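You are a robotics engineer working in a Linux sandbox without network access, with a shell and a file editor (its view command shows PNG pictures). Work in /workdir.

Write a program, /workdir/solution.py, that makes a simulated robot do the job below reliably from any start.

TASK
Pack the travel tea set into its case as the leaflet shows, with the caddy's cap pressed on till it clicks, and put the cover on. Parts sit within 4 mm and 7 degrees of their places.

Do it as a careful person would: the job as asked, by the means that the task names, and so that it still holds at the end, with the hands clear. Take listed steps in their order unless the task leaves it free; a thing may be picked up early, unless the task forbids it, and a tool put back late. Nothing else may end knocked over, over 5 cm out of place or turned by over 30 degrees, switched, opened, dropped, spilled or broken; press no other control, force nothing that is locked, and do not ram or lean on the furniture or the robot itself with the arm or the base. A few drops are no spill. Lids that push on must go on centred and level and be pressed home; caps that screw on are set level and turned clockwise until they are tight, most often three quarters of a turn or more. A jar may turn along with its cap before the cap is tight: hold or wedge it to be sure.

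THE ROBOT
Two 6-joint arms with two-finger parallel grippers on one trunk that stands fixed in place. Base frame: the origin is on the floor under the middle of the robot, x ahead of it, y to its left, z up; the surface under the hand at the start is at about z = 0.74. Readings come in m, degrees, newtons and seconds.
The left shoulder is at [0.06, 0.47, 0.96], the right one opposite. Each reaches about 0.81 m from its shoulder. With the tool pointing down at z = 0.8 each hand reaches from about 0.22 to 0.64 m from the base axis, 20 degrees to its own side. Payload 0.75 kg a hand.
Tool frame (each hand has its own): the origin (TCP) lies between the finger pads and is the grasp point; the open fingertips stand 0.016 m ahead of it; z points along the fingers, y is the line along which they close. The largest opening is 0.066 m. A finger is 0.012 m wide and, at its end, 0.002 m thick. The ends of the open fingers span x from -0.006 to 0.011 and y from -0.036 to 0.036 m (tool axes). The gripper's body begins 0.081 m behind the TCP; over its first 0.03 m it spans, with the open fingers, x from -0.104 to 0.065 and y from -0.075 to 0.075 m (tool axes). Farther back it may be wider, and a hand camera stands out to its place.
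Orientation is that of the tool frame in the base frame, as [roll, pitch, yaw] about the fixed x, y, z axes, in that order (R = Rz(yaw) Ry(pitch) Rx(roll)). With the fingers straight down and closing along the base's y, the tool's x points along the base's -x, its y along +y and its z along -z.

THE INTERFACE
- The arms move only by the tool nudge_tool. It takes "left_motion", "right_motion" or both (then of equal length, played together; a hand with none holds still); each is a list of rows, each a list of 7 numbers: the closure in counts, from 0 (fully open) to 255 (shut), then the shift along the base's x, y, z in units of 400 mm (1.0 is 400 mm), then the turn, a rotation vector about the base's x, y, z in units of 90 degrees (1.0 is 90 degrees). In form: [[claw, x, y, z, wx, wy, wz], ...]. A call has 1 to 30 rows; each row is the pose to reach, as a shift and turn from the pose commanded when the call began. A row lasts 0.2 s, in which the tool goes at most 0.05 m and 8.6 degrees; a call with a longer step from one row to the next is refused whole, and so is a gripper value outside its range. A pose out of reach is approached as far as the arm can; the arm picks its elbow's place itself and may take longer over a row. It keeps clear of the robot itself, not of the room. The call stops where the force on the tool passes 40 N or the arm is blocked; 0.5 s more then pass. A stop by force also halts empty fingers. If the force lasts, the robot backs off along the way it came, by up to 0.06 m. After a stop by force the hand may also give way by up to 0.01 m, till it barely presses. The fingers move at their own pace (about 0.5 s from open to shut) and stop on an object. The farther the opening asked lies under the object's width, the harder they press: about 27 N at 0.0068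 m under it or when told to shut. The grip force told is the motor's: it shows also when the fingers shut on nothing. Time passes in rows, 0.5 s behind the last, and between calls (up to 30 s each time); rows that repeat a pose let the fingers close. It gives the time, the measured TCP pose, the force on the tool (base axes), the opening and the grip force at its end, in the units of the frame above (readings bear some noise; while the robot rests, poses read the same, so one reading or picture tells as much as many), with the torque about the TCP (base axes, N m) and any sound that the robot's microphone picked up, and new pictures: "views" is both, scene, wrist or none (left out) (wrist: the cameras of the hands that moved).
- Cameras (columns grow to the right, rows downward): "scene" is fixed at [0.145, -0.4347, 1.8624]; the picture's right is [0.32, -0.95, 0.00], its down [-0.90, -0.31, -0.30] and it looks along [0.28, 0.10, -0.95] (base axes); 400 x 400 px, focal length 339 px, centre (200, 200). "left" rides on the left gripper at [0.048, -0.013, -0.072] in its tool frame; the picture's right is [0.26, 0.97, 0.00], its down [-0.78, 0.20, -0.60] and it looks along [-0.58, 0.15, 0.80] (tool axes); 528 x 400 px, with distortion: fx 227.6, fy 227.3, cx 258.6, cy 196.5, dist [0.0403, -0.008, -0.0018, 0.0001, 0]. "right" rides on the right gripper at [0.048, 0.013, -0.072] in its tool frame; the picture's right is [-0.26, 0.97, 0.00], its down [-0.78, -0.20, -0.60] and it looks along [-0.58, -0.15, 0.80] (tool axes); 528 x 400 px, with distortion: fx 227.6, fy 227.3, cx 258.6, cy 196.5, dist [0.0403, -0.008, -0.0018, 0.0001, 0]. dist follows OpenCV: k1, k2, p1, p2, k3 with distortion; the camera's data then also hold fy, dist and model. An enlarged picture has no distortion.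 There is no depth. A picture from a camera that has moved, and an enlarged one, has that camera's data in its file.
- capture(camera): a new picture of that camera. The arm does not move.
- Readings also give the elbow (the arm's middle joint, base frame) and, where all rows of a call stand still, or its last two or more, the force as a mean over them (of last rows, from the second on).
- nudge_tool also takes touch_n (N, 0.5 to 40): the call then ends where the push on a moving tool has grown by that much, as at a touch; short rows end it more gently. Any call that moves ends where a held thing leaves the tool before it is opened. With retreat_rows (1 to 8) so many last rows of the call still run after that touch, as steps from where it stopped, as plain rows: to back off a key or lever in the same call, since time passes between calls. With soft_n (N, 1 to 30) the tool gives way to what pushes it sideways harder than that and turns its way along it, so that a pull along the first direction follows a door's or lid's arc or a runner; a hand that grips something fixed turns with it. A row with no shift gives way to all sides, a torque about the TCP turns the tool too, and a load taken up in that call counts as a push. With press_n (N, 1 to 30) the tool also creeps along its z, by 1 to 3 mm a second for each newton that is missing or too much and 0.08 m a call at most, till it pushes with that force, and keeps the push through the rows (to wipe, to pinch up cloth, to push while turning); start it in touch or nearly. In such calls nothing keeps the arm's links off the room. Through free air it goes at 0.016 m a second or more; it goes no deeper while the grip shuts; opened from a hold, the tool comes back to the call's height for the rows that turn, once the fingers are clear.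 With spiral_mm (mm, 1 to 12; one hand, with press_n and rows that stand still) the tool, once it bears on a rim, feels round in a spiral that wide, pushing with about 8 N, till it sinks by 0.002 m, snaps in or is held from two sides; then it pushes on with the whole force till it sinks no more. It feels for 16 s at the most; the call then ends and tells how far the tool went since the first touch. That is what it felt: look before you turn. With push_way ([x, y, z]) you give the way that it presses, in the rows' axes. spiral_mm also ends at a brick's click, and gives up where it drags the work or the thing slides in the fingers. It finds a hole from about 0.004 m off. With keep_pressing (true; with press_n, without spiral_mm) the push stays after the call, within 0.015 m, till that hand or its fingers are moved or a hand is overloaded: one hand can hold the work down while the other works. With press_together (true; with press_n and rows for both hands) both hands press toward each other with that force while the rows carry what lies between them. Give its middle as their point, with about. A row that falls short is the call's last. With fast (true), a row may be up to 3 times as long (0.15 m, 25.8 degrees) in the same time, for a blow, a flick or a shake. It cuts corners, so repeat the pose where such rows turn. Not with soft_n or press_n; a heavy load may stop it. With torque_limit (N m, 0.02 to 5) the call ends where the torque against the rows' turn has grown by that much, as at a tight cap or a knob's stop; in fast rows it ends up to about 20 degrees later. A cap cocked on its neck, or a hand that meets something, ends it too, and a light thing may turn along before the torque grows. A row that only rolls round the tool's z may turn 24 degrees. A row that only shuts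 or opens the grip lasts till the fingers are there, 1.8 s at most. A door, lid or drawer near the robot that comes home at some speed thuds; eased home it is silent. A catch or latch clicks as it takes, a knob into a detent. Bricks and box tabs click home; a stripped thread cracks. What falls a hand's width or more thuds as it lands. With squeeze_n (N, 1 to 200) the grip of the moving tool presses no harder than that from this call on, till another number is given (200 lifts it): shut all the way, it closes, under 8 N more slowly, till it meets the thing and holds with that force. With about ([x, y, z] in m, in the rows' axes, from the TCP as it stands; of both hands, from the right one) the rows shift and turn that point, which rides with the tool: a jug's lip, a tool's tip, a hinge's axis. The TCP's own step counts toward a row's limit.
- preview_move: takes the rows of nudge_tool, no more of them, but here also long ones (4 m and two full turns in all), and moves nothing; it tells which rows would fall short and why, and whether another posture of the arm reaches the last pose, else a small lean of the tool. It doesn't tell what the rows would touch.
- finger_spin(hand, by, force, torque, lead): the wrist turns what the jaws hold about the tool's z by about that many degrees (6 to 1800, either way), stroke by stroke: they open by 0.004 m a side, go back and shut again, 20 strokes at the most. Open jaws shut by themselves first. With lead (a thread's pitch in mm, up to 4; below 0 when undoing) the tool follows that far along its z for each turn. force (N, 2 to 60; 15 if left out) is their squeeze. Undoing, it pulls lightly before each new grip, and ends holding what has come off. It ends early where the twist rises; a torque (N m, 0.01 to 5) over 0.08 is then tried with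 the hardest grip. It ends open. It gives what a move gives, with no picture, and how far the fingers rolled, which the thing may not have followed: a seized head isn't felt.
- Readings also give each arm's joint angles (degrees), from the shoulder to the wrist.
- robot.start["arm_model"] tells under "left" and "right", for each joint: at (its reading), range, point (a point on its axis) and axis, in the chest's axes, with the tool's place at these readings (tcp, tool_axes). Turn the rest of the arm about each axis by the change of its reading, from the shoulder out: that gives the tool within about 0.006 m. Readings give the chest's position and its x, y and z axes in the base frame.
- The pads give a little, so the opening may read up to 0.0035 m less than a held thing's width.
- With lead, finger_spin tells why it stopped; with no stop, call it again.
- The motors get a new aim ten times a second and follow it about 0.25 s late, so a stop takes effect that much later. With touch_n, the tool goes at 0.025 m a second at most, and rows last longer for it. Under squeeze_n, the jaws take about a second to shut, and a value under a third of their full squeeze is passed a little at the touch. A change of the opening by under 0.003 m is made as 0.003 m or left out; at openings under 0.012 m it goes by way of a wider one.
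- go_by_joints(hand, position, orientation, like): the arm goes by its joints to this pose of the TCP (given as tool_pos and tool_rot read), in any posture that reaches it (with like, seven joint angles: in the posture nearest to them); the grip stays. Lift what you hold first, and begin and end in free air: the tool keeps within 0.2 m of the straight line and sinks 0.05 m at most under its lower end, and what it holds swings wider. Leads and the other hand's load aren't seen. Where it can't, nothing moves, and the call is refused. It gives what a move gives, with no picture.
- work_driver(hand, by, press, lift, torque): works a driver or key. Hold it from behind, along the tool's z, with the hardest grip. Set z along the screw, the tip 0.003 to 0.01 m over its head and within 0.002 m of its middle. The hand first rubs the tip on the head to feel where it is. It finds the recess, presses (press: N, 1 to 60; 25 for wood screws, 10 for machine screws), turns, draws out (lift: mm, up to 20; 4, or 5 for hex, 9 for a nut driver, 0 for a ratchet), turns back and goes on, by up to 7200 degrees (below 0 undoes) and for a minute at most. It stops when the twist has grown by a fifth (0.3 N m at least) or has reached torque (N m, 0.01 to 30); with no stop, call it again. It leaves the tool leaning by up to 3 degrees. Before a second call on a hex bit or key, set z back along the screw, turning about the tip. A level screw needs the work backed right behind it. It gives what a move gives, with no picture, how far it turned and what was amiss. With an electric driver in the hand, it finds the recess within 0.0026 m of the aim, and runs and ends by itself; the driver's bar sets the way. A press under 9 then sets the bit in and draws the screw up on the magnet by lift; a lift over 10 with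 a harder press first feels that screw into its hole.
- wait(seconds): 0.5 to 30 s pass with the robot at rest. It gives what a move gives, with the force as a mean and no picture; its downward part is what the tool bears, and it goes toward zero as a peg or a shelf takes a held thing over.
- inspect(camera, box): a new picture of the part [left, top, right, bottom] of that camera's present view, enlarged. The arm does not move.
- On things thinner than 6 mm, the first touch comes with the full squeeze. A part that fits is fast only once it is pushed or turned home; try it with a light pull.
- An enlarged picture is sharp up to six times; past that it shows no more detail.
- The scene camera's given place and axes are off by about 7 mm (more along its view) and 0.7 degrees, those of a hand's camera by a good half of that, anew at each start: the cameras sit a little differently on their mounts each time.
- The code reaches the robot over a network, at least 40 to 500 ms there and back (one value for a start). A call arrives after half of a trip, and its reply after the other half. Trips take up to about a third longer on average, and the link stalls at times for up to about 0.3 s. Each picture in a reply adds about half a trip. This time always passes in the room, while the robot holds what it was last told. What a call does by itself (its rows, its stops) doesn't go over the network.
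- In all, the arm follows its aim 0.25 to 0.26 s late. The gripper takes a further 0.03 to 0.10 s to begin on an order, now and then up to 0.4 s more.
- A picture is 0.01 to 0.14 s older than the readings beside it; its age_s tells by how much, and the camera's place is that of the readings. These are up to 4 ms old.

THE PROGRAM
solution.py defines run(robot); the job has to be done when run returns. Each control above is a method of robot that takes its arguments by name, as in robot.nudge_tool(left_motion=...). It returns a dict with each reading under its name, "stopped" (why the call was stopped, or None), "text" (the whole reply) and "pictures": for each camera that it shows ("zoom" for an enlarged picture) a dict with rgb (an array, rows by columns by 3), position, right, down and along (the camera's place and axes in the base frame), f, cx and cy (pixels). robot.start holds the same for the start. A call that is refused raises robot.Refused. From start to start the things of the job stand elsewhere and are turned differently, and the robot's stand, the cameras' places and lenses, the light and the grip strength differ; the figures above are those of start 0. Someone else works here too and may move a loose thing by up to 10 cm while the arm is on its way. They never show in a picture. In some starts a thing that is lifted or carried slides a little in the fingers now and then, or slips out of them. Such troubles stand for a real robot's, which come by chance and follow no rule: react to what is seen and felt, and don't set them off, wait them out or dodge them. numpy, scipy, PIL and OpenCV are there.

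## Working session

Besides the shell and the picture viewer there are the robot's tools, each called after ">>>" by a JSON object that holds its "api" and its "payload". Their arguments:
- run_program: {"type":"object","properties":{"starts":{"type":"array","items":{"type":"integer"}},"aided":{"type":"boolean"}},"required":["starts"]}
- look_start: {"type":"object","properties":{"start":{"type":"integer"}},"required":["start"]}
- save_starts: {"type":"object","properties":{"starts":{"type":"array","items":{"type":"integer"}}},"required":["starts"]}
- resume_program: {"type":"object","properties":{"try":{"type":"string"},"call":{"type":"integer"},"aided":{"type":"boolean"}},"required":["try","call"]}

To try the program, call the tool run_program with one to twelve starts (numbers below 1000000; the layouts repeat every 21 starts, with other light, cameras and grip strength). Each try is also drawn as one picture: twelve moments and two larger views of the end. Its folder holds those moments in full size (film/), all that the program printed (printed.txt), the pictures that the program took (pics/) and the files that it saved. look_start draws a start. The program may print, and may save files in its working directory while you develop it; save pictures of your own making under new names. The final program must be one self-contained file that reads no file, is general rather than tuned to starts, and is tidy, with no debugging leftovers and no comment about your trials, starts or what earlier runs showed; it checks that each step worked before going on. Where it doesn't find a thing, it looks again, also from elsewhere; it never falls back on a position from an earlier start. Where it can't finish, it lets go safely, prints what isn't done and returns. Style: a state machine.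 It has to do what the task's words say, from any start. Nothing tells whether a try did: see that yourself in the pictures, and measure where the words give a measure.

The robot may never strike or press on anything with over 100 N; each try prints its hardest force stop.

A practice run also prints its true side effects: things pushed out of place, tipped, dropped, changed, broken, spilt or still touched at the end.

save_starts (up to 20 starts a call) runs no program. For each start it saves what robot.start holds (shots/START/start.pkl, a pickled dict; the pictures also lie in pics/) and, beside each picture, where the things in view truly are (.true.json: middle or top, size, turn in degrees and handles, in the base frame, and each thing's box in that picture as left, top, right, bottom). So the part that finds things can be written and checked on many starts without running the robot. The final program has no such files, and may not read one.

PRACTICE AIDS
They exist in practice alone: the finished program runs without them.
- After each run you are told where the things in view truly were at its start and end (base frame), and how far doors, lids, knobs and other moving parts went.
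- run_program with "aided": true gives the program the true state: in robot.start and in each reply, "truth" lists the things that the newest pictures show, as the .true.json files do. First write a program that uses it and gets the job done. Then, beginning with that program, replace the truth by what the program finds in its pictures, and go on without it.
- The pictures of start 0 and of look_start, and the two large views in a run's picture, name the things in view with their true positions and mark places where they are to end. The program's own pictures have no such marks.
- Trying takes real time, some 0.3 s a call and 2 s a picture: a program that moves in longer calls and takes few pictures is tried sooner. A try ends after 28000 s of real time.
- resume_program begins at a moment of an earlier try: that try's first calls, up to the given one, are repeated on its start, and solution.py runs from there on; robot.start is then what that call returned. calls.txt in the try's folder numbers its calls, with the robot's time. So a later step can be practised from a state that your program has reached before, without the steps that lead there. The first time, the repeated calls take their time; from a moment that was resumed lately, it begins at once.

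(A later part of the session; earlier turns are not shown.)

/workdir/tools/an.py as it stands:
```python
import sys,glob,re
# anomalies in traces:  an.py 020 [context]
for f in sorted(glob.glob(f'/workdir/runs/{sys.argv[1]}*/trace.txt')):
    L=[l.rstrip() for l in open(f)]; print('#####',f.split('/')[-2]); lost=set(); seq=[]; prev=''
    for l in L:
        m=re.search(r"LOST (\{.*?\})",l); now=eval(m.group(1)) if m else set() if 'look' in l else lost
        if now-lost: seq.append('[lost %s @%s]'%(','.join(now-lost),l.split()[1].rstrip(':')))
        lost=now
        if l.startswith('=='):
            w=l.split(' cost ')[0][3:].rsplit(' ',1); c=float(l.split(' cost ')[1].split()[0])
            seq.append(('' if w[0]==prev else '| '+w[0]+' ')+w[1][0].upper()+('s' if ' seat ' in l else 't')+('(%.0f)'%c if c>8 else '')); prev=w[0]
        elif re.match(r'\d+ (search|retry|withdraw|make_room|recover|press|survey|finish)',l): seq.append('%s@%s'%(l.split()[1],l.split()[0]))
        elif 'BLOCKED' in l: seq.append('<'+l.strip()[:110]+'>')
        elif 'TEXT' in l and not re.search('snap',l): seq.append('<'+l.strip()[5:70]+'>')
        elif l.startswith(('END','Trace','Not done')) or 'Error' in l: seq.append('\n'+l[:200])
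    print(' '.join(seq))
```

>>> {"api": "run_program", "payload": {"starts": [0,21,42,63,14,37,16,1,3,18,20,6], "aided": true}}

```text
start 0: the program ran to its end; ended at 861 s after 448 calls; force stops 0; side effects: none; picture: runs/024_start0/film.png
truly, at the start (base frame, m): fitted tea case middle [0.482, -0.362, 0.753], turned -105.0 degrees; clay brewing pot middle [0.676, 0.064, 0.763], turned 24.0 degrees; sharing pitcher middle [0.581, 0.1, 0.778], turned -126.0 degrees; sealed travel caddy middle [0.598, -0.131, 0.779], turned 46.0 degrees; tasting cup middle [0.433, -0.103, 0.765], turned 92.0 degrees; tasting cup middle [0.42, 0.062, 0.765], turned -90.0 degrees; tasting cup middle [0.313, -0.139, 0.765], turned -67.0 degrees; tasting cup middle [0.42, -0.03, 0.765], turned -90.0 degrees; steel infuser middle [0.5, -0.122, 0.766], turned -90.0 degrees; clay pot lid middle [0.5, 0.062, 0.761], turned -90.0 degrees; bamboo tea scoop middle [0.323, 0.012, 0.755], turned -25.0 degrees; bamboo case cover middle [0.473, -0.697, 0.8], turned 178.0 degrees; travel caddy cap middle [0.497, -0.012, 0.756], turned -4.0 degrees; tea ware board middle [0.46, -0.03, 0.744], turned -90.0 degrees; checked towel middle [0.394, 0.3, 0.762], its own corners [[0.302, 0.399, 0.771], [0.302, 0.193, 0.774], [0.489, 0.206, 0.746], [0.5, 0.417, 0.746]], 36% lying open; bamboo washing basket middle [0.5, 0.3, 0.777], turned -90.0 degrees
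truly, at the end (base frame, m): fitted tea case middle [0.482, -0.362, 0.753], turned -105.0 degrees; clay brewing pot middle [0.549, -0.289, 0.773], turned 57.0 degrees; steel infuser middle [0.549, -0.29, 0.788], turned -90.0 degrees; clay pot lid middle [0.549, -0.29, 0.813], turned -95.0 degrees; bamboo case cover middle [0.481, -0.363, 0.81], turned -105.0 degrees; travel caddy cap middle [0.505, -0.463, 0.81], turned -55.0 degrees
446 finish cover w=27.5 f=[ 0.2  0.5 -4.9]
END calls=449 t=861 cpu=85 wall=1021 left: [] {}

start 21: the program ran to its end; ended at 876 s after 451 calls; force stops 0; side effects: none; picture: runs/024_start21/film.png
truly, at the start (base frame, m): fitted tea case middle [0.482, -0.362, 0.753], turned -105.0 degrees; clay brewing pot middle [0.676, 0.064, 0.763], turned 24.0 degrees; sharing pitcher middle [0.581, 0.1, 0.778], turned -126.0 degrees; sealed travel caddy middle [0.598, -0.131, 0.779], turned 46.0 degrees; tasting cup middle [0.433, -0.103, 0.765], turned 92.0 degrees; tasting cup middle [0.42, 0.062, 0.765], turned -90.0 degrees; tasting cup middle [0.313, -0.139, 0.765], turned -67.0 degrees; tasting cup middle [0.42, -0.03, 0.765], turned -90.0 degrees; steel infuser middle [0.5, -0.122, 0.766], turned -90.0 degrees; clay pot lid middle [0.5, 0.062, 0.761], turned -90.0 degrees; bamboo tea scoop middle [0.323, 0.012, 0.755], turned -25.0 degrees; bamboo case cover middle [0.473, -0.697, 0.8], turned 178.0 degrees; travel caddy cap middle [0.497, -0.012, 0.756], turned -4.0 degrees; tea ware board middle [0.46, -0.03, 0.744], turned -90.0 degrees; checked towel middle [0.394, 0.3, 0.762], its own corners [[0.302, 0.399, 0.771], [0.302, 0.193, 0.774], [0.489, 0.206, 0.746], [0.5, 0.417, 0.746]], 36%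 lying open
truly, at the end (base frame, m): fitted tea case middle [0.482, -0.362, 0.753], turned -105.0 degrees; clay brewing pot middle [0.551, -0.288, 0.773], turned 39.0 degrees; steel infuser middle [0.552, -0.289, 0.788], turned -126.0 degrees; clay pot lid middle [0.551, -0.289, 0.813], turned -95.0 degrees; bamboo case cover middle [0.482, -0.362, 0.81], turned -105.0 degrees
449 finish cover w=27.8 f=[ 1.1 -0.4 -5.4]
END calls=452 t=876 cpu=88 wall=1042 left: [] {'lid': 3}

start 42: the program ran to its end; ended at 879 s after 499 calls; force stops 0; side effects: none; picture: runs/024_start42/film.png
truly, at the start (base frame, m): fitted tea case middle [0.482, -0.362, 0.753], turned -105.0 degrees; clay brewing pot middle [0.676, 0.064, 0.763], turned 24.0 degrees; sharing pitcher middle [0.581, 0.1, 0.778], turned -126.0 degrees; sealed travel caddy middle [0.598, -0.131, 0.779], turned 46.0 degrees; tasting cup middle [0.433, -0.103, 0.765], turned 92.0 degrees; tasting cup middle [0.42, 0.062, 0.765], turned -90.0 degrees; tasting cup middle [0.313, -0.139, 0.765], turned -67.0 degrees; tasting cup middle [0.42, -0.03, 0.765], turned -90.0 degrees; steel infuser middle [0.5, -0.122, 0.766], turned -90.0 degrees; clay pot lid middle [0.5, 0.062, 0.761], turned -90.0 degrees; bamboo tea scoop middle [0.323, 0.012, 0.755], turned -25.0 degrees; bamboo case cover middle [0.473, -0.697, 0.8], turned 178.0 degrees; travel caddy cap middle [0.497, -0.012, 0.756], turned -4.0 degrees; tea ware board middle [0.46, -0.03, 0.744], turned -90.0 degrees; checked towel middle [0.394, 0.3, 0.762], its own corners [[0.302, 0.399, 0.771], [0.302, 0.193, 0.774], [0.489, 0.206, 0.746], [0.5, 0.417, 0.746]], 36% lying open; bamboo washing basket middle [0.5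, 0.3, 0.777], turned -90.0 degrees
truly, at the end (base frame, m): fitted tea case middle [0.482, -0.362, 0.753], turned -105.0 degrees; clay brewing pot middle [0.55, -0.288, 0.773], turned 41.0 degrees; steel infuser middle [0.551, -0.289, 0.788], turned -126.0 degrees; bamboo case cover middle [0.481, -0.363, 0.81], turned -105.0 degrees; travel caddy cap middle [0.505, -0.463, 0.81], turned -65.0 degrees
497 finish cover w=27.7 f=[-0.1  0.1 -6.2]
END calls=500 t=878 cpu=89 wall=1070 left: [] {'blocked': 1, ('search', 'pitcher'): 2, 'lid': 4}

start 63: the program ran to its end; ended at 885 s after 477 calls; force stops 0; side effects: none; picture: runs/024_start63/film.png
truly, at the start (base frame, m): fitted tea case middle [0.482, -0.362, 0.753], turned -105.0 degrees; clay brewing pot middle [0.676, 0.064, 0.763], turned 24.0 degrees; sharing pitcher middle [0.581, 0.1, 0.778], turned -126.0 degrees; sealed travel caddy middle [0.598, -0.131, 0.779], turned 46.0 degrees; tasting cup middle [0.433, -0.103, 0.765], turned 92.0 degrees; tasting cup middle [0.42, 0.062, 0.765], turned -90.0 degrees; tasting cup middle [0.313, -0.139, 0.765], turned -67.0 degrees; tasting cup middle [0.42, -0.03, 0.765], turned -90.0 degrees; steel infuser middle [0.5, -0.122, 0.766], turned -90.0 degrees; clay pot lid middle [0.5, 0.062, 0.761], turned -90.0 degrees; bamboo tea scoop middle [0.323, 0.012, 0.755], turned -25.0 degrees; bamboo case cover middle [0.473, -0.697, 0.8], turned 178.0 degrees; travel caddy cap middle [0.497, -0.012, 0.756], turned -4.0 degrees; tea ware board middle [0.46, -0.03, 0.744], turned -90.0 degrees; checked towel middle [0.394, 0.3, 0.762], its own corners [[0.302, 0.399, 0.771], [0.302, 0.193, 0.774], [0.489, 0.206, 0.746], [0.5,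 0.417, 0.746]], 36% lying open; travel tea set leaflet middle [0.767, -0.347, 0.873], turned -89.0 degrees
truly, at the end (base frame, m): fitted tea case middle [0.478, -0.361, 0.753], turned -105.0 degrees; clay brewing pot middle [0.548, -0.287, 0.773], turned 11.0 degrees; steel infuser middle [0.548, -0.288, 0.788], turned -90.0 degrees; bamboo case cover middle [0.479, -0.361, 0.81], turned -105.0 degrees; travel caddy cap middle [0.5, -0.463, 0.81], turned -73.0 degrees
475 finish cover w=27.7 f=[ 0.3 -0.7 -5.8]
END calls=478 t=885 cpu=91 wall=1068 left: [] {}

start 14: the program ran to its end; ended at 1220 s after 623 calls; force stops 0; side effects: none; picture: runs/024_start14/film.png
truly, at the start (base frame, m): fitted tea case middle [0.462, -0.147, 0.753], turned -167.0 degrees; clay brewing pot middle [0.625, 0.172, 0.769], turned 120.0 degrees; sharing pitcher middle [0.597, 0.264, 0.778], turned -53.0 degrees; sealed travel caddy middle [0.579, 0.069, 0.779], turned -87.0 degrees; tasting cup middle [0.419, 0.062, 0.765], turned -87.0 degrees; tasting cup middle [0.411, 0.245, 0.765], turned -87.0 degrees; tasting cup middle [0.274, 0.046, 0.76], turned -88.0 degrees; tasting cup middle [0.425, 0.169, 0.765], turned -5.0 degrees; steel infuser middle [0.499, 0.065, 0.766], turned -87.0 degrees; clay pot lid middle [0.491, 0.249, 0.761], turned -87.0 degrees; bamboo tea scoop middle [0.333, 0.2, 0.755], turned -87.0 degrees; bamboo case cover middle [0.523, -0.518, 0.8], turned -162.0 degrees; travel caddy cap middle [0.495, 0.157, 0.756], turned -87.0 degrees; tea ware board middle [0.455, 0.155, 0.744], turned -87.0 degrees
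truly, at the end (base frame, m): fitted tea case middle [0.462, -0.147, 0.753], turned -167.0 degrees; clay brewing pot middle [0.557, -0.173, 0.773], turned 19.0 degrees; sharing pitcher middle [0.468, -0.192, 0.78], turned -109.0 degrees; tasting cup middle [0.556, -0.099, 0.767], turned -113.0 degrees; tasting cup middle [0.49, -0.116, 0.767], turned -116.0 degrees; tasting cup middle [0.425, -0.131, 0.767], turned -5.0 degrees; steel infuser middle [0.557, -0.172, 0.788], turned -113.0 degrees; clay pot lid middle [0.558, -0.172, 0.813], turned -170.0 degrees; bamboo tea scoop middle [0.447, -0.075, 0.768], turned 13.0 degrees; bamboo case cover middle [0.462, -0.147, 0.81], turned -167.0 degrees; bamboo washing basket middle [0.5, 0.5, 0.777], turned -90.0 degrees
621 finish cover w=27.6 f=[ 0.  -0.8 -4.9]
END calls=624 t=1220 cpu=137 wall=1421 left: [] {'scoop': 8, 'room': 1, ('search', 'scoop'): 2}

start 37: the program ran to its end; ended at 959 s after 555 calls; force stops 0; side effects: none; picture: runs/024_start37/film.png
truly, at the start (base frame, m): fitted tea case middle [0.479, -0.276, 0.753], turned -99.0 degrees; clay brewing pot middle [0.659, 0.071, 0.763], turned -121.0 degrees; sharing pitcher middle [0.609, 0.176, 0.778], turned 135.0 degrees; sealed travel caddy middle [0.58, -0.022, 0.779], turned -90.0 degrees; tasting cup middle [0.409, -0.05, 0.765], turned -49.0 degrees; tasting cup middle [0.42, 0.162, 0.765], turned -90.0 degrees; tasting cup middle [0.322, -0.066, 0.765], turned -151.0 degrees; tasting cup middle [0.393, 0.089, 0.765], turned -130.0 degrees; steel infuser middle [0.5, -0.022, 0.766], turned -90.0 degrees; clay pot lid middle [0.5, 0.162, 0.761], turned -90.0 degrees; bamboo tea scoop middle [0.282, 0.071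, 0.749], turned 83.0 degrees; bamboo case cover middle [0.514, -0.625, 0.8], turned -165.0 degrees; travel caddy cap middle [0.5, 0.07, 0.756], turned -90.0 degrees; tea ware board middle [0.46, 0.07, 0.744], turned -90.0 degrees; checked towel middle [0.394, 0.4, 0.762], its own corners [[0.302, 0.499, 0.771], [0.302, 0.293, 0.774], [0.489, 0.306, 0.746], [0.5, 0.517, 0.746]], 36% lying open; bamboo washing basket middle [0.5, 0.4, 0.777], turned -90.0 degrees
truly, at the end (base frame, m): fitted tea case middle [0.479, -0.276, 0.753], turned -99.0 degrees; clay brewing pot middle [0.54, -0.196, 0.773], turned 159.0 degrees; sharing pitcher middle [0.523, -0.288, 0.78], turned 99.0 degrees; tasting cup middle [0.473, -0.172, 0.767], turned -75.0 degrees; tasting cup middle [0.461, -0.238, 0.767], turned -115.0 degrees; steel infuser middle [0.539, -0.196, 0.788], turned -100.0 degrees; clay pot lid middle [0.539, -0.195, 0.813], turned -154.0 degrees; bamboo case cover middle [0.478, -0.275, 0.81], turned -99.0 degrees; checked towel middle [0.394, 0.4, 0.762], its own corners [[0.302, 0.499, 0.771], [0.302, 0.293, 0.774], [0.489, 0.306, 0.746], [0.5, 0.517, 0.746]], 36% lying open
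553 finish cover w=27.7 f=[ 0.5 -1.1 -5.2]
END calls=556 t=959 cpu=102 wall=1139 left: [] {'scoop': 4}

start 16: the program ran to its end; ended at 1295 s after 628 calls; force stops 0; side effects: none; picture: runs/024_start16/film.png
truly, at the start (base frame, m): fitted tea case middle [0.479, -0.276, 0.753], turned -99.0 degrees; clay brewing pot middle [0.659, 0.071, 0.763], turned -121.0 degrees; sharing pitcher middle [0.609, 0.176, 0.778], turned 135.0 degrees; sealed travel caddy middle [0.58, -0.022, 0.779], turned -90.0 degrees; tasting cup middle [0.409, -0.05, 0.765], turned -49.0 degrees; tasting cup middle [0.42, 0.162, 0.765], turned -90.0 degrees; tasting cup middle [0.322, -0.066, 0.765], turned -151.0 degrees; tasting cup middle [0.393, 0.089, 0.765], turned -130.0 degrees; steel infuser middle [0.5, -0.022, 0.766], turned -90.0 degrees; clay pot lid middle [0.5, 0.162, 0.761], turned -90.0 degrees; bamboo tea scoop middle [0.282, 0.071, 0.749], turned 83.0 degrees; bamboo case cover middle [0.515, -0.625, 0.8], turned -165.0 degrees; travel caddy cap middle [0.5, 0.07, 0.756], turned -90.0 degrees; tea ware board middle [0.46, 0.07, 0.744], turned -90.0 degrees
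truly, at the end (base frame, m): fitted tea case middle [0.479, -0.276, 0.753], turned -99.0 degrees; clay brewing pot middle [0.541, -0.196, 0.773], turned 119.0 degrees; sharing pitcher middle [0.525, -0.288, 0.78], turned 91.0 degrees; sealed travel caddy middle [0.512, -0.374, 0.781], turned -65.0 degrees; tasting cup middle [0.472, -0.171, 0.767], turned -64.0 degrees; tasting cup middle [0.46, -0.238, 0.767], turned -131.0 degrees; tasting cup middle [0.449, -0.306, 0.767], turned 169.0 degrees; steel infuser middle [0.54, -0.195, 0.788], turned -99.0 degrees; clay pot lid middle [0.54, -0.194, 0.813], turned -161.0 degrees; bamboo tea scoop middle [0.408, -0.264, 0.768], turned -99.0 degrees; bamboo case cover middle [0.479, -0.275, 0.81], turned -99.0 degrees; travel caddy cap middle [0.512, -0.374, 0.81], turned -141.0 degrees; checked towel middle [0.394, 0.4, 0.762], its own corners [[0.302, 0.499, 0.771], [0.302, 0.293, 0.774], [0.489, 0.306, 0.746], [0.5, 0.517, 0.746]], 36% lying open
626 finish cover w=27.6 f=[ 0.3  0.1 -5.4]
END calls=629 t=1294 cpu=125 wall=1413 left: [] {'scoop': 7}

start 1: the program ran to its end; ended at 1325 s after 708 calls; force stops 0; side effects: none; picture: runs/024_start1/film.png
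truly, at the start (base frame, m): fitted tea case middle [0.495, -0.157, 0.753], turned -91.0 degrees; clay brewing pot middle [0.678, 0.139, 0.763], turned 75.0 degrees; sharing pitcher middle [0.58, 0.262, 0.778], turned -90.0 degrees; sealed travel caddy middle [0.675, 0.254, 0.771], turned 175.0 degrees; tasting cup middle [0.348, 0.188, 0.765], turned 116.0 degrees; tasting cup middle [0.42, 0.262, 0.765], turned -90.0 degrees; tasting cup middle [0.343, 0.006, 0.76], turned -150.0 degrees; tasting cup middle [0.499, 0.198, 0.765], turned -89.0 degrees; steel infuser middle [0.5, 0.078, 0.766], turned -90.0 degrees; clay pot lid middle [0.5, 0.262, 0.761], turned -90.0 degrees; bamboo tea scoop middle [0.314, 0.113, 0.755], turned 13.0 degrees; bamboo case cover middle [0.44, -0.528, 0.8], turned -120.0 degrees; travel caddy cap middle [0.564, 0.177, 0.756], turned 79.0 degrees; tea ware board middle [0.46, 0.17, 0.744], turned -90.0 degrees
truly, at the end (base frame, m): fitted tea case middle [0.495, -0.157, 0.753], turned -91.0 degrees; clay brewing pot middle [0.543, -0.069, 0.773], turned 44.0 degrees; sharing pitcher middle [0.541, -0.164, 0.78], turned -138.0 degrees; sealed travel caddy middle [0.542, -0.25, 0.781], turned 36.0 degrees; tasting cup middle [0.474, -0.056, 0.767], turned 151.0 degrees; tasting cup middle [0.472, -0.122, 0.767], turned -144.0 degrees; tasting cup middle [0.472, -0.191, 0.767], turned 88.0 degrees; tasting cup middle [0.47, -0.26, 0.767], turned -158.0 degrees; steel infuser middle [0.5, 0.078, 0.766], turned -90.0 degrees; clay pot lid middle [0.5, 0.262, 0.761], turned -90.0 degrees; bamboo tea scoop middle [0.424, -0.157, 0.768], turned 90.0 degrees; bamboo case cover middle [0.44, -0.528, 0.8], turned -120.0 degrees;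 travel caddy cap middle [0.609, -0.22, 0.763], turned -91.0 degrees; checked towel middle [0.394, 0.5, 0.762], its own corners [[0.302, 0.599, 0.771], [0.302, 0.393, 0.774], [0.489, 0.406, 0.746], [0.5, 0.617, 0.746]], 36% lying open; bamboo washing basket middle [0.5, 0.5, 0.777], turned -90.0 degrees
705 finish cap w=62.1 f=[1.4 1.4 3.2]
END calls=709 t=1325 cpu=251 wall=1569 left: ['cap', 'infuser', 'lid', 'cover'] {('retry', 'scoop'): 3, ('search', 'white cup'): 2, 'pitcher': 3, 'caddy': 3, ('retry', 'caddy'): 3, 'cap': 9, 'press': 2, 'blocked': 1, 'room': 1, ('search', 'cap'): 2}

start 3: the program ran to its end; ended at 1233 s after 685 calls; force stops 0; side effects: none; picture: runs/024_start3/film.png
truly, at the start (base frame, m): fitted tea case middle [0.567, -0.213, 0.753], turned -89.0 degrees; clay brewing pot middle [0.64, 0.062, 0.771], turned -141.0 degrees; sharing pitcher middle [0.63, 0.212, 0.778], turned -90.0 degrees; sealed travel caddy middle [0.724, 0.216, 0.771], turned -85.0 degrees; tasting cup middle [0.47, 0.028, 0.765], turned -90.0 degrees; tasting cup middle [0.47, 0.212, 0.765], turned -90.0 degrees; tasting cup middle [0.388, -0.034, 0.761], turned -163.0 degrees; tasting cup middle [0.48, 0.11, 0.765], turned -72.0 degrees; steel infuser middle [0.55, 0.028, 0.766], turned -90.0 degrees; clay pot lid middle [0.55, 0.212, 0.761], turned -90.0 degrees; bamboo tea scoop middle [0.412, 0.133, 0.755], turned -91.0 degrees; bamboo case cover middle [0.492, -0.561, 0.8], turned 129.0 degrees; travel caddy cap middle [0.55, 0.12, 0.756], turned -90.0 degrees; tea ware board middle [0.51, 0.12, 0.744], turned -90.0 degrees; checked towel middle [0.444, 0.45, 0.762], its own corners [[0.352, 0.549, 0.771], [0.352, 0.343, 0.774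], [0.539, 0.356, 0.746], [0.55, 0.567, 0.746]], 36% lying open
truly, at the end (base frame, m): fitted tea case middle [0.567, -0.213, 0.753], turned -89.0 degrees; clay brewing pot middle [0.612, -0.123, 0.773], turned 79.0 degrees; sharing pitcher middle [0.613, -0.216, 0.78], turned 172.0 degrees; sealed travel caddy middle [0.616, -0.303, 0.781], turned -152.0 degrees; tasting cup middle [0.54, -0.111, 0.767], turned -110.0 degrees; tasting cup middle [0.543, -0.179, 0.767], turned -137.0 degrees; tasting cup middle [0.544, -0.247, 0.767], turned 93.0 degrees; tasting cup middle [0.543, -0.315, 0.767], turned -113.0 degrees; steel infuser middle [0.614, -0.124, 0.788], turned -107.0 degrees; clay pot lid middle [0.613, -0.123, 0.813], turned -177.0 degrees; bamboo tea scoop middle [0.495, -0.213, 0.768], turned -89.0 degrees; bamboo case cover middle [0.567, -0.214, 0.81], turned -89.0 degrees; travel caddy cap middle [0.616, -0.303, 0.81], turned -167.0 degrees; checked towel middle [0.444, 0.45, 0.762], its own corners [[0.352, 0.549, 0.771], [0.352, 0.343, 0.774], [0.539, 0.356, 0.746], [0.55, 0.567, 0.746]], 36% lying open
683 finish cover w=27.7 f=[-1.3 -0.5 -5.1]
END calls=686 t=1232 cpu=111 wall=1375 left: [] {'black cup': 3, ('retry', 'black cup'): 1, ('search', 'case'): 2, 'lid': 3}

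start 18: the program ran to its end; ended at 1295 s after 661 calls; force stops 0; side effects: none; picture: runs/024_start18/film.png
truly, at the start (base frame, m): fitted tea case middle [0.49, -0.145, 0.753], turned -90.0 degrees; clay brewing pot middle [0.58, 0.17, 0.771], turned -90.0 degrees; sharing pitcher middle [0.635, 0.265, 0.775], turned -158.0 degrees; sealed travel caddy middle [0.672, 0.162, 0.771], turned 58.0 degrees; tasting cup middle [0.324, -0.004, 0.757], turned 51.0 degrees; tasting cup middle [0.42, 0.262, 0.765], turned -90.0 degrees; tasting cup middle [0.387, 0.076, 0.765], turned 16.0 degrees; tasting cup middle [0.397, 0.174, 0.765], turned 107.0 degrees; steel infuser middle [0.492, 0.092, 0.766], turned 120.0 degrees; clay pot lid middle [0.497, 0.245, 0.761], turned 28.0 degrees; bamboo tea scoop middle [0.303, 0.199, 0.755], turned 42.0 degrees; bamboo case cover middle [0.456, -0.489, 0.8], turned -47.0 degrees; travel caddy cap middle [0.5, 0.17, 0.756], turned -90.0 degrees; tea ware board middle [0.46, 0.17, 0.744], turned -90.0 degrees; bamboo washing basket middle [0.5, 0.5, 0.777], turned -90.0 degrees; checked towel middle [0.394, 0.5, 0.762], its own corners [[0.302, 0.599, 0.771], [0.302, 0.393, 0.774], [0.489, 0.406, 0.746], [0.5, 0.617, 0.746]], 36% lying open
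truly, at the end (base frame, m): fitted tea case middle [0.49, -0.145, 0.753], turned -90.0 degrees; clay brewing pot middle [0.538, -0.058, 0.773], turned -132.0 degrees; sharing pitcher middle [0.538, -0.151, 0.78], turned 139.0 degrees; sealed travel caddy middle [0.538, -0.236, 0.781], turned 18.0 degrees; tasting cup middle [0.466, -0.043, 0.767], turned 34.0 degrees; tasting cup middle [0.467, -0.111, 0.767], turned -137.0 degrees; tasting cup middle [0.467, -0.178, 0.767], turned -8.0 degrees; tasting cup middle [0.466, -0.248, 0.767], turned 71.0 degrees; steel infuser middle [0.492, 0.092, 0.766], turned 120.0 degrees; clay pot lid middle [0.497, 0.245, 0.761], turned 28.0 degrees; bamboo tea scoop middle [0.419, -0.145, 0.768], turned -90.0 degrees; bamboo case cover middle [0.456, -0.489, 0.8], turned -47.0 degrees; travel caddy cap middle [0.594, -0.2, 0.763], turned 45.0 degrees; checked towel middle [0.394, 0.5, 0.762], its own corners [[0.302, 0.599, 0.771], [0.302, 0.393, 0.774], [0.489, 0.406, 0.746], [0.5, 0.617, 0.746]], 36% lying open; bamboo washing basket middle [0.5, 0.5, 0.777], turned -90.0 degrees
659 finish cap w=65.9 f=[9.7 8.  1.5]
END calls=662 t=1295 cpu=252 wall=1506 left: ['cap', 'infuser', 'lid', 'cover'] {'cap': 7, 'press': 2, ('search', 'cap'): 6, 'room': 1}

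start 20: the program ran to its end; ended at 1102 s after 654 calls; force stops 0; side effects: none; picture: runs/024_start20/film.png
truly, at the start (base frame, m): fitted tea case middle [0.499, -0.145, 0.753], turned -91.0 degrees; clay brewing pot middle [0.576, 0.074, 0.771], turned -100.0 degrees; sharing pitcher middle [0.591, 0.279, 0.778], turned -20.0 degrees; sealed travel caddy middle [0.677, 0.197, 0.771], turned -111.0 degrees; tasting cup middle [0.42, 0.078, 0.765], turned -90.0 degrees; tasting cup middle [0.42, 0.262, 0.765], turned -90.0 degrees; tasting cup middle [0.298, 0.015, 0.761], turned -68.0 degrees; tasting cup middle [0.42, 0.17, 0.765], turned -90.0 degrees; steel infuser middle [0.579, 0.191, 0.766], turned -144.0 degrees; clay pot lid middle [0.5, 0.262, 0.761], turned -90.0 degrees; bamboo tea scoop middle [0.317, 0.202, 0.755], turned 38.0 degrees; bamboo case cover middle [0.483, -0.547, 0.8], turned -139.0 degrees; travel caddy cap middle [0.5, 0.17, 0.756], turned -90.0 degrees; tea ware board middle [0.46, 0.17, 0.744], turned -90.0 degrees; checked towel middle [0.394, 0.5, 0.762], its own corners [[0.302, 0.599, 0.771], [0.302, 0.393, 0.774], [0.489, 0.406, 0.746], [0.5, 0.617, 0.746]], 36% lying open; bamboo washing basket middle [0.5, 0.5, 0.777], turned -90.0 degrees
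truly, at the end (base frame, m): fitted tea case middle [0.499, -0.145, 0.753], turned -91.0 degrees; clay brewing pot middle [0.549, -0.058, 0.773], turned -128.0 degrees; sharing pitcher middle [0.545, -0.149, 0.78], turned -55.0 degrees; sealed travel caddy middle [0.545, -0.237, 0.781], turned 155.0 degrees; tasting cup middle [0.476, -0.041, 0.767], turned -107.0 degrees; tasting cup middle [0.477, -0.11, 0.767], turned -138.0 degrees; tasting cup middle [0.474, -0.177, 0.767], turned -177.0 degrees; tasting cup middle [0.474, -0.245, 0.767], turned -128.0 degrees; steel infuser middle [0.549, -0.056, 0.788], turned 161.0 degrees; clay pot lid middle [0.549, -0.056, 0.813], turned -151.0 degrees; bamboo tea scoop middle [0.428, -0.143, 0.768], turned -91.0 degrees; bamboo case cover middle [0.5, -0.144, 0.81], turned -91.0 degrees; travel caddy cap middle [0.545, -0.237, 0.81], turned 169.0 degrees; checked towel middle [0.394, 0.5, 0.762], its own corners [[0.302, 0.599, 0.771], [0.302, 0.393, 0.774], [0.489, 0.406, 0.746], [0.5, 0.617, 0.746]], 36% lying open; bamboo washing basket middle [0.5, 0.5, 0.777], turned -90.0 degrees
652 finish cover w=27.9 f=[ 1.2  1.  -4.4]
END calls=655 t=1102 cpu=110 wall=1251 left: [] {'lid': 3}

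start 6: the program ran to its end; ended at 1296 s after 626 calls; force stops 0; side effects: none; picture: runs/024_start6/film.png
truly, at the start (base frame, m): fitted tea case middle [0.505, -0.137, 0.753], turned -93.0 degrees; clay brewing pot middle [0.674, 0.12, 0.763], turned -159.0 degrees; sharing pitcher middle [0.61, 0.303, 0.778], turned -147.0 degrees; sealed travel caddy middle [0.673, 0.217, 0.771], turned -109.0 degrees; tasting cup middle [0.442, 0.071, 0.765], turned 151.0 degrees; tasting cup middle [0.42, 0.262, 0.765], turned -90.0 degrees; tasting cup middle [0.349, 0.126, 0.765], turned -79.0 degrees; tasting cup middle [0.42, 0.17, 0.765], turned -90.0 degrees; steel infuser middle [0.536, 0.069, 0.766], turned -122.0 degrees; clay pot lid middle [0.5, 0.262, 0.761], turned -90.0 degrees; bamboo tea scoop middle [0.309, 0.243, 0.755], turned 54.0 degrees; bamboo case cover middle [0.443, -0.489, 0.8], turned -16.0 degrees; travel caddy cap middle [0.488, 0.183, 0.756], turned -67.0 degrees; tea ware board middle [0.46, 0.17, 0.744], turned -90.0 degrees; checked towel middle [0.394, 0.5, 0.762], its own corners [[0.302, 0.599, 0.771], [0.302, 0.393, 0.774], [0.489, 0.406, 0.746], [0.5, 0.617, 0.746]], 36% lying open; bamboo washing basket middle [0.5, 0.5, 0.777], turned -90.0 degrees
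truly, at the end (base frame, m): fitted tea case middle [0.505, -0.137, 0.753], turned -93.0 degrees; clay brewing pot middle [0.558, -0.052, 0.773], turned 161.0 degrees; sharing pitcher middle [0.553, -0.143, 0.78], turned -160.0 degrees; sealed travel caddy middle [0.548, -0.231, 0.781], turned 165.0 degrees; tasting cup middle [0.487, -0.033, 0.767], turned 136.0 degrees; tasting cup middle [0.482, -0.103, 0.767], turned -136.0 degrees; tasting cup middle [0.48, -0.169, 0.767], turned -125.0 degrees; tasting cup middle [0.475, -0.238, 0.767], turned -144.0 degrees; steel infuser middle [0.556, -0.051, 0.788], turned -150.0 degrees; clay pot lid middle [0.556, -0.05, 0.813], turned -151.0 degrees; bamboo tea scoop middle [0.435, -0.134, 0.768], turned 87.0 degrees; bamboo case cover middle [0.504, -0.138, 0.81], turned 87.0 degrees; travel caddy cap middle [0.548, -0.231, 0.81], turned -141.0 degrees; checked towel middle [0.394, 0.5, 0.762], its own corners [[0.302, 0.599, 0.771], [0.302, 0.393, 0.774], [0.489, 0.406, 0.746], [0.5, 0.617, 0.746]], 36% lying open; bamboo washing basket middle [0.5, 0.5, 0.777], turned -90.0 degrees
624 finish cover w=27.6 f=[ 0.8  1.7 -4.8]
END calls=627 t=1296 cpu=109 wall=1408 left: [] {'pitcher': 3, 'lid': 3, 'blocked': 1, ('search', 'cover'): 2}
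```

```bash
cd /workdir/tools; python fin.py 024; python an.py 024 | head -120
```

```text
_start0  sco 1.5 gre 0.5 blu 1.0 whi 1.3 bla 0.7 pot 1.2 pit 1.1 cad 1.4 cap 1.4 inf 1.4(1.0) lid 1.4(1.0) cov 1.4 case moved 0
_start1  sco 1.3 gre 1.7 blu 0.6 whi 1.5 bla 1.5 pot 1.0 pit 1.5 cad 1.6 cap 74.8/z-47/t90 inf 154.1/z-22(153.2) lid 334.7/z-52(333.8) cov 375.1/z-10/y-29 case moved 0
start14  sco 2.6 gre 1.9 blu 0.3 whi 1.6 bla 1.8 pot 1.3 pit 1.9 cad 1.8 cap 1.8 inf 1.7(1.0) lid 1.0(1.4) cov 0.0 case moved 0
start16  sco 0.9 gre 0.8 blu 1.1 whi 1.2 bla 1.2 pot 1.9 pit 0.5 cad 1.0 cap 1.0 inf 1.6(1.4) lid 2.6(2.2) cov 1.0 case moved 0
start18  sco 0.5 gre 0.2 blu 0.8 whi 1.3 bla 1.0 pot 1.4 pit 1.4 cad 1.4 cap 68.0/z-47/t124 inf 155.6/z-22(156.9) lid 304.6/z-52(305.8) cov 345.7/z-10/y43 case moved 0
start20  sco 0.9 gre 1.9 blu 1.3 whi 1.7 bla 1.7 pot 1.5 pit 2.0 cad 1.0 cap 1.0 inf 2.4(2.0) lid 2.4(2.0) cov 1.4 case moved 0
start21  sco 0.5 gre 0.5 blu 1.2 whi 0.9 bla 0.7 pot 1.4 pit 1.0 cad 1.4 cap 1.4 inf 1.8(1.4) lid 0.8(1.0) cov 0.0 case moved 0
_start3  sco 1.3 gre 1.5 blu 0.6 whi 0.5 bla 2.0 pot 1.3 pit 1.6 cad 1.2 cap 1.2 inf 1.6(2.2) lid 1.3(1.0) cov 1.0 case moved 0
start37  sco 1.6 gre 1.6 blu 0.7 whi 0.9 bla 1.2 pot 0.9 pit 1.7 cad 0.2 cap 0.2 inf 0.5(1.0) lid 1.4(1.4) cov 1.4 case moved 0
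start42  sco 0.5 gre 0.8 blu 0.2 whi 0.4 bla 0.9 pot 1.2 pit 1.5 cad 1.4 cap 1.4 inf 0.8(1.4) lid 0.8(1.4) cov 1.4 case moved 0
_start6  sco 1.6 gre 1.0 blu 1.6 whi 0.9 bla 1.0 pot 1.5 pit 2.0 cad 0.9 cap 0.9 inf 0.8(2.2) lid 1.7(2.8) cov 1.4 case moved 0
start63  sco 1.2 gre 0.7 blu 1.2 whi 1.5 bla 0.7 pot 2.2 pit 0.1 cad 1.1 cap 1.1 inf 1.8(1.0) lid 1.8(1.0) cov 1.0 case moved 4
##### 024_start0
survey@0 | scoop Rs | white cup Rs | black cup Rs | green cup Rs | blue cup Rs | caddy Rs | pitcher Lt Rs | pot Lt(20) Rs | cap Rs | infuser Rs | lid Rs | cover Rs finish@446 
END calls=449 t=861 cpu=85 wall=1021 left: [] {}
##### 024_start1
survey@0 | scoop Rs retry@63 retry@66 retry@69 [lost white cup @72] search@80 Rs | green cup Ls | white cup Rs | blue cup Lt Rs | black cup Lt Rs | pitcher Lt Lt Rs | pot Ls | caddy Lt Rs retry@431 retry@445 retry@459 Rs | cap Lt Rs press@567 press@582 Rs Rs Rs [lost cap @629] Rt(16) <BLOCKED 635 ('out of reach',) ['approach', 'settle', 'straight', 'straight', 'follow']> recover@635 make_room@636 search@636 [lost cap @642] search@646 Rs Rs(8) finish@705 
END calls=709 t=1325 cpu=251 wall=1569 left: ['cap', 'infuser', 'lid', 'cover'] {('retry', 'scoop'): 3, ('search', 'white cup'): 2, 'pitcher': 3, 'caddy': 3, ('retry', 'caddy'): 3, 'cap': 9, 'press': 
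##### 024_start14
survey@0 | scoop Lt Lt(10) Lt Lt(11) make_room@56 search@56 [lost scoop @60] Lt Lt(11) Rs | green cup Rs | black cup Ls | blue cup Lt Rs | white cup Ls | pitcher Lt Rs | caddy Lt Rs | pot Lt Rs | cap Lt Rs | infuser Rs | lid Lt Rs | cover Rs finish@621 
END calls=624 t=1220 cpu=137 wall=1421 left: [] {'scoop': 8, 'room': 1, ('search', 'scoop'): 2}
##### 024_start16
survey@0 | scoop Rt(10) Lt(9) Rs Rt(10) Rt(9) Rt(9) Rs | white cup Rs | green cup Rs | black cup Rs | blue cup Lt Rs | caddy Rs | pitcher Lt Rs | pot Lt Rs | cap Lt Rs | infuser Rs | lid Lt Rs | cover Rs finish@626 
END calls=629 t=1294 cpu=125 wall=1413 left: [] {'scoop': 7}
##### 024_start18
survey@0 | scoop Lt Rs | green cup Rs [lost green cup @103] Rs | white cup Rs | black cup Lt Rs | blue cup Lt Rs | pot Ls | pitcher Lt Rs | caddy Lt Rs | cap Lt Rs press@492 press@508 search@524 [lost cap @526] Rs Rs [lost cap @545] Rs [lost cap @554] Rs(13) [lost cap @564] make_room@564 search@564 search@573 search@613 search@620 finish@659 
END calls=662 t=1295 cpu=252 wall=1506 left: ['cap', 'infuser', 'lid', 'cover'] {'cap': 7, 'press': 2, ('search', 'cap'): 6, 'room': 1}
##### 024_start20
survey@0 | scoop Lt Rs | white cup Rs | green cup Rs | black cup Lt Rs | blue cup Lt Rs | pitcher Lt Rs | pot Ls | caddy Lt Rs | cap Lt Rs | infuser Lt Rs | lid Lt Rs Rs | cover Rs Rs finish@652 
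END calls=655 t=1102 cpu=110 wall=1251 left: [] {'lid': 3}
##### 024_start21
survey@0 | scoop Rs | white cup Rs | black cup Rs | green cup Rs | blue cup Rs | caddy Rs | pitcher Lt Rs | pot Lt(22) Rs | cap Rs | infuser Rs | lid Rs Rs Rs | cover Rs finish@449 
END calls=452 t=876 cpu=88 wall=1042 left: [] {'lid': 3}
##### 024_start3
survey@0 | scoop Lt Rs | white cup Rs | green cup Rs | blue cup Lt Rs | black cup Lt Rs retry@250 [lost case @251] search@261 Rs | pitcher Lt Rs | caddy Lt Rs | pot Lt Rs | cap Lt Rs | infuser Rs | lid Lt Rs Rs | cover Rs finish@683 
END calls=686 t=1232 cpu=111 wall=1375 left: [] {'black cup': 3, ('retry', 'black cup'): 1, ('search', 'case'): 2, 'lid': 3}
##### 024_start37
survey@0 | scoop Lt(10) withdraw@52 Lt(11) withdraw@64 Lt(12) [lost scoop @70] Rs | green cup Rs | white cup Rs | black cup Rs | blue cup Lt Rs | caddy Rs | pitcher Lt Rs | pot Lt Rs | cap Lt Rs | infuser Rs | lid Lt Rs | cover Rs finish@553 
END calls=556 t=959 cpu=102 wall=1139 left: [] {'scoop': 4}
##### 024_start42
survey@0 | scoop Rs | white cup Rs | black cup Rs | green cup Rs | blue cup Rs | caddy Rs | pitcher Lt <216 stopped in row 11 (left hand): the held thing left the tool; > <BLOCKED 216 ('stopped in row 11 (left hand): the held thing left the tool; the commanded pos ['step', 'carry',> recover@216 search@217 [lost pitcher @220] Rs | pot Lt(22) Rs | cap Rs | infuser Rs | lid Rs Rs Rs Rs | cover Rs finish@497 
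END calls=500 t=878 cpu=89 wall=1070 left: [] {'blocked': 1, ('search', 'pitcher'): 2, 'lid': 4}
##### 024_start6
survey@0 | scoop Lt Rs | green cup Rs | white cup Rs | black cup Lt Rs | blue cup Lt Rs | pitcher Lt Rs [lost pitcher @294] Rs | pot Ls | caddy Lt Rs | cap Lt Rs | infuser Rs | lid Lt Lt Rs | cover Rs <584 stopped in row 5 (right hand): the held thing left the tool; > <BLOCKED 584 ('stopped in row 5 (right hand): the held thing left the tool; the commanded pos ['step', 'carry',> recover@584 search@585 [lost cover @588] Rs finish@624 
END calls=627 t=1296 cpu=109 wall=1408 left: [] {'pitcher': 3, 'lid': 3, 'blocked': 1, ('search', 'cover'): 2}
##### 024_start63
survey@0 | scoop Rs | white cup Rs | black cup Rs | green cup Rs | blue cup Rs | caddy Rs | pitcher Lt Rs | pot Lt(23) Rs | cap Rs | infuser Rs | lid Rs Rs | cover Rs finish@475 
END calls=478 t=885 cpu=91 wall=1068 left: [] {}
```

```bash
cd /workdir/runs; grep -n " cap" 024_start1/trace.txt | head -70 | cut -c1-220
```

```text
290:== cap left cost 3.4 tilt 0/0 [0.31, -0.015, 0.74] t=857 cpu=108 wall=1066
291:   look 504: 4 seen | cap 0.99 [-0.3  2.4 -0.7] tilt 0/0 
292:   look 506: 2 seen | cap 0.90 [-0.4  2.5 -0.7] tilt 0/0 
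293:509 carry cap w=44.4 f=[11.3 -4.6  5.2]
295:512 line_up cap w=44.4 f=[  8.2 -16.   -3.2]
298:515 set_down cap w=44.4 f=[ 0.1 -0.2  3. ]
301:517 release cap w=44.4 f=[-1.8  2.1  6.6]
302:   look 521: 3 seen | cap 0.97 [-0.3  1.8 -0.1] tilt 0/0 
303:521 preview cap w=58.4 f=[ 0.5 -0.6 -5.4]
306:== cap right cost 0.3 tilt 0/0 seat t=918 cpu=111 wall=1117
307:   look 533: 4 seen | cap 0.99 [-0.4  1.2 -0.1] tilt 0/0 
308:   look 535: 3 seen | cap 0.81 [-0.4  1.2 -0.2] tilt 0/0 
309:539 carry cap w=44.2 f=[ 6.4 10.2  0.3]
311:542 line_up cap w=44.2 f=[2.  0.4 2.8]
315:547 insert cap w=44.2 f=[1.4 1.2 2.9]
322:563 release cap w=44.2 f=[16.7  8.2  0.3]
323:   look 567: 3 seen | cap 0.75 [-69.3 -27.5  39.9] tilt 0/90 
324:567 accept cap w=58.2 f=[-10.3  -5.8  -1.3]
325:567 press cap w=58.2 f=[-10.3  -5.8  -1.3]
329:   look 582: 3 seen | cap 0.79 [-69.  -27.9  39.4] tilt 1/90 
330:582 accept cap w=66.0 f=[ 0.7  0.9 -4.6]
331:582 press cap w=66.0 f=[ 0.7  0.9 -4.6]
335:   look 596: 2 seen | cap UNSEEN [-69.  -27.9  39.4] tilt 1/90 
336:596 preview cap w=66.0 f=[ 6.9  3.3 -3. ]
339:== cap right cost 4.6 tilt 14/46 seat t=1013 cpu=118 wall=1219
340:   look 605: 2 seen | cap 0.63 [-1.8  0.9  3. ] tilt 27/90 
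341:605 preview cap w=62.1 f=[ 8.2  3.8 -0.7]
344:== cap right cost 3.8 tilt 13/40 seat t=1035 cpu=121 wall=1236
345:   look 616: 2 seen | cap 0.63 [-2.6  1.7  4.8] tilt 27/90 
346:   look 618: 1 seen | cap UNSEEN [-2.4  1.7  4.9] tilt 27/90 
347:618 preview cap w=62.1 f=[-10.4  -5.1   1.5]
350:== cap right cost 5.5 tilt 13/40 seat t=1062 cpu=129 wall=1265
351:   look 629: 1 seen LOST {'cap'} | cap UNSEEN [14.   1.7 -8.1] tilt 28/90 
352:== cap right cost 16.2 tilt 6/1 [0.305, -0.065, 0.762] t=1077 cpu=157 wall=1305
353:   look 633: 2 seen | cap 0.77 [-13.   30.6  12.2] tilt 74/90 
354:   look 635: 2 seen | cap 0.74 [-14.7  31.    4.1] tilt 67/90 
356:635 recover cap w=62.1 f=[-19.7 -10.1   0.8]
357:636 make_room cap w=62.1 f=[ 1.7  0.9 -5.6]
358:636 search cap w=62.1 f=[ 1.7  0.9 -5.6]
362:646 search cap w=66.0 f=[17.2  5.3  1.1]
380:686 preview cap w=66.0 f=[10.3  8.3  1. ]
383:== cap right cost 3.0 tilt 9/33 seat t=1275 cpu=240 wall=1526
384:   look 693: 1 seen | cap UNSEEN [0.5 1.7 2.6] tilt 25/90 
385:693 preview cap w=62.1 f=[-19.   -9.4  -0.6]
388:== cap right cost 8.1 tilt 11/55 seat t=1297 cpu=247 wall=1547
389:   look 703: 2 seen | cap 0.66 [2.1 2.1 3.1] tilt 42/90 
390:   look 705: 1 seen | cap UNSEEN [2.3 2.1 3.2] tilt 42/90 
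391:705 finish cap w=62.1 f=[1.4 1.4 3.2]
```

```bash
cd /workdir/runs; sed -n 303,335p 024_start1/trace.txt | cut -c1-250; cd ../tools; python lg.py 024_start1 540 568
```

```text
521 preview cap w=58.4 f=[ 0.5 -0.6 -5.4]
   look 528: 2 seen | case 0.76 [ 0.9  1.3 -0.3] tilt 0/0 yaw 0.4 
   look 529: 3 seen | caddy 0.82 [1.3 1.6 0.4] tilt 0/0 
== cap right cost 0.3 tilt 0/0 seat t=918 cpu=111 wall=1117
   look 533: 4 seen | cap 0.99 [-0.4  1.2 -0.1] tilt 0/0 
   look 535: 3 seen | cap 0.81 [-0.4  1.2 -0.2] tilt 0/0 
539 carry cap w=44.2 f=[ 6.4 10.2  0.3]
   look 541: 3 seen  | held 0.89 [-0.4  1.6  0.6] tilt 0/0 grip [1.3 0.1 2.8 0.2 0.1 0.1]
542 line_up cap w=44.2 f=[2.  0.4 2.8]
   look 543: 3 seen | case 0.74 [ 0.7  1.2 -0.2] tilt 0/0 yaw 0.3 | held 0.92 [ 1.6  2.1 -0.7] tilt 0/1 grip [1.5 0.2 2.2 0.1 0.3 0.1]
   look 545: 3 seen | case 0.77 [ 0.8  1.3 -0.2] tilt 0/0 yaw 0.3 | held 0.90 [ 0.9  2.2 -0.3] tilt 0/0 grip [1.5 0.2 2.1 0.1 0.3 0.1]
   look 547: 3 seen | case 0.74 [ 0.8  1.3 -0.2] tilt 0/0 yaw 0.3 | held 0.90 [ 1.7  1.9 -0.5] tilt 0/0 grip [1.5 0.2 2.1 0.1 0.2 0.1]
547 insert cap w=44.2 f=[1.4 1.2 2.9]
      548 miss [0.5 1.1 1. ] f [0.7 0.4 3.7] gap 14.5
      549 miss [-0.1 -0.3 -0.5] f [12.6  5.9 -3.4] gap 13.1
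      550 miss [-0.3 -0.   1. ] f [1.7 0.9 3.5] gap 4.1
      551 miss [-0.2  0.1  2.1] f [-7.5 -4.   4.1] gap 0.1
   look 552: 1 seen  | held 0.94 [ -1.    2.5 -38. ] tilt 8/0 grip [ -6.9   0.2 -34.4   1.8   8.1   0.1]
      563 miss [-0.   0.4 -0.1] f [16.7  8.2  0.3] gap -28.2
563 release cap w=44.2 f=[16.7  8.2  0.3]
   look 567: 3 seen | cap 0.75 [-69.3 -27.5  39.9] tilt 0/90 
567 accept cap w=58.2 f=[-10.3  -5.8  -1.3]
567 press cap w=58.2 f=[-10.3  -5.8  -1.3]
      570 miss [-0.7  0.2  0.8] f [1.2 1.8 3.3] 
      579 miss [-0.2  0.7  0.8] f [ 7.3  3.6 -0.8] 
      580 miss [-0.  -0.1  0.3] f [ 1.1  1.3 -5.1] 
   look 582: 3 seen | cap 0.79 [-69.  -27.9  39.4] tilt 1/90 
582 accept cap w=66.0 f=[ 0.7  0.9 -4.6]
582 press cap w=66.0 f=[ 0.7  0.9 -4.6]
      585 miss [0.8 0.3 0.2] f [1.9 1.1 3.2] 
      593 miss [0.  0.3 1. ] f [7.7 2.7 3.9] 
      594 miss [-0.8 -0.5 -1.3] f [ 0.5  0.4 -5.2] 
   look 596: 2 seen | cap UNSEEN [-69.  -27.9  39.4] tilt 1/90 
540 carry r 11 d [-3.  1. 90.] [ 1. -0. -0.] p [312.2 -13.2 844.9] q [61. 41. 69. -1. 70. -7.] f [ 1.  1. -5.] w44.2  
541 capture carry
542 carry r 16 d [ 229. -246.  -16.] [ -1.   2. -55.] p [ 543.6 -254.2  848.2] q [24. 42. 66. -1. 72. 11.] f [2. 0. 3.] w44.2  
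543 capture line_up
544 line_up r 3 d [ 1. 10. 24.] [ 1. -2.  0.] p [ 539.1 -248.8  850.7] q [25. 42. 66. -1. 73. 12.] f [-0. -2. -6.] w44.2  
545 capture line_up
546 line_up r 4 d [ -2.  -8. -32.] [-1.  2.  0.] p [ 541.9 -249.4  839.5] q [25. 43. 66. -1. 71. 11.] f [1. 1. 3.] w44.2  
547 capture line_up
548 insert r 3 d [-0. -1. -4.] [-0. -0. -0.] p [ 541.9 -249.6  836.1] q [25. 43. 66. -1. 71. 11.] f [1. 0. 4.] w44.2  
549 insert r 3 d [ 2.  1. 14.] [ 1. -1.  0.] p [ 541.3 -251.   834.6] q [25. 43. 67. -1. 70. 11.] f [13.  6. -3.] w44.2  
550 insert r 5 d [ -4.   2. -24.] [-0.  1.  0.] p [ 541.1 -250.8  825.6] q [25. 44. 68. -1. 69. 11.] f [2. 1. 4.] w44.2  
551 insert r 4 d [ 3. -2. -3.] [ 0. -0. -0.] p [ 541.2 -250.7  821.7] q [25. 44. 68. -1. 68. 11.] f [-8. -4.  4.] w44.2  
552 capture insert
553 insert r 3 d [ 9.  2. 39.] [-3.  7.  0.] p [ 548.7 -249.2  857.8] q [25. 51. 49. -1. 89. 11.] f [-18.  -7.  -0.] w44.2  
554 insert r 3 d [-1.  3. -3.] [-0. -0. -0.] p [ 549.9 -248.6  854.6] q [25. 51. 48. -1. 89. 11.] f [-11.  -5.   1.] w44.2  
555 insert r 3 d [-3. -2. -7.] [-0.  1.  0.] p [ 549.1 -248.8  849.6] q [25. 51. 49. -1. 88. 11.] f [5. 2. 2.] w44.2  
556 insert r 3 d [ 1.  1. -1.] [ 0. -0.  0.] p [ 549.7 -248.7  846.7] q [25. 52. 49. -1. 88. 11.] f [7. 4. 2.] w44.2  
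557 insert r 3 d [-1. -1. -5.] [-0.  0. -1.] p [ 548.9 -249.   842.8] q [25. 52. 50. -1. 87. 11.] f [5. 2. 2.] w44.2  
558 insert r 3 d [3. 2. 1.] [ 0. -1.  0.] p [ 549.7 -248.4  842.5] q [25. 52. 49. -1. 87. 11.] f [-17.  -8.  -0.] w44.2  
559 insert r 3 d [-3. -2. -7.] [-0.  1.  1.] p [ 549.2 -248.8  837.7] q [25. 52. 50. -1. 86. 11.] f [4. 4. 2.] w44.2  
560 insert r 3 d [3. 2. 1.] [ 0. -1. -0.] p [ 549.  -248.7  836.5] q [25. 52. 50. -1. 86. 11.] f [-14.  -6.   1.] w44.2  
561 insert r 3 d [-2. -1. -5.] [-0.  0.  0.] p [ 550.1 -248.3  834.5] q [25. 52. 50. -1. 86. 11.] f [-3. -2.  2.] w44.2  
562 insert r 3 d [ 2.  1. -1.] [ 0. -0. -0.] p [ 550.1 -247.7  830.4] q [25. 53. 50. -1. 85. 11.] f [5. 1. 3.] w44.2  
563 insert r 3 d [0. 1. 7.] [ 1. -0.  0.] p [ 550.1 -247.3  830.3] q [25. 53. 50. -0. 85. 11.] f [17.  8.  0.] w44.2  
564 release r 3 d [ 0.  0. -0.] [ 0.  0. -0.] p [ 550.4 -246.9  830.3] q [25. 52. 50. -0. 85. 11.] f [13.  6. -1.] w44.2  
565 release r 2 d [0. 0. 0.] [0. 0. 0.] p [ 550.4 -246.8  830.2] q [25. 52. 50. -0. 85. 11.] f [-5. -3. -0.] w58.2  
566 release r 9 d [ 5.  3. 45.] [-0.  0. -0.] p [ 556.  -244.3  877.2] q [25. 52. 42. -0. 94. 11.] f [-10.  -6.  -1.] w58.2  
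567 capture check
568 press r 2 d [0. 0. 0.] [0. 0. 0.] p [ 556.1 -243.9  881. ] q [25. 52. 41. -0. 95. 11.] f [-19.  -9.  -1.] w0.0  
```

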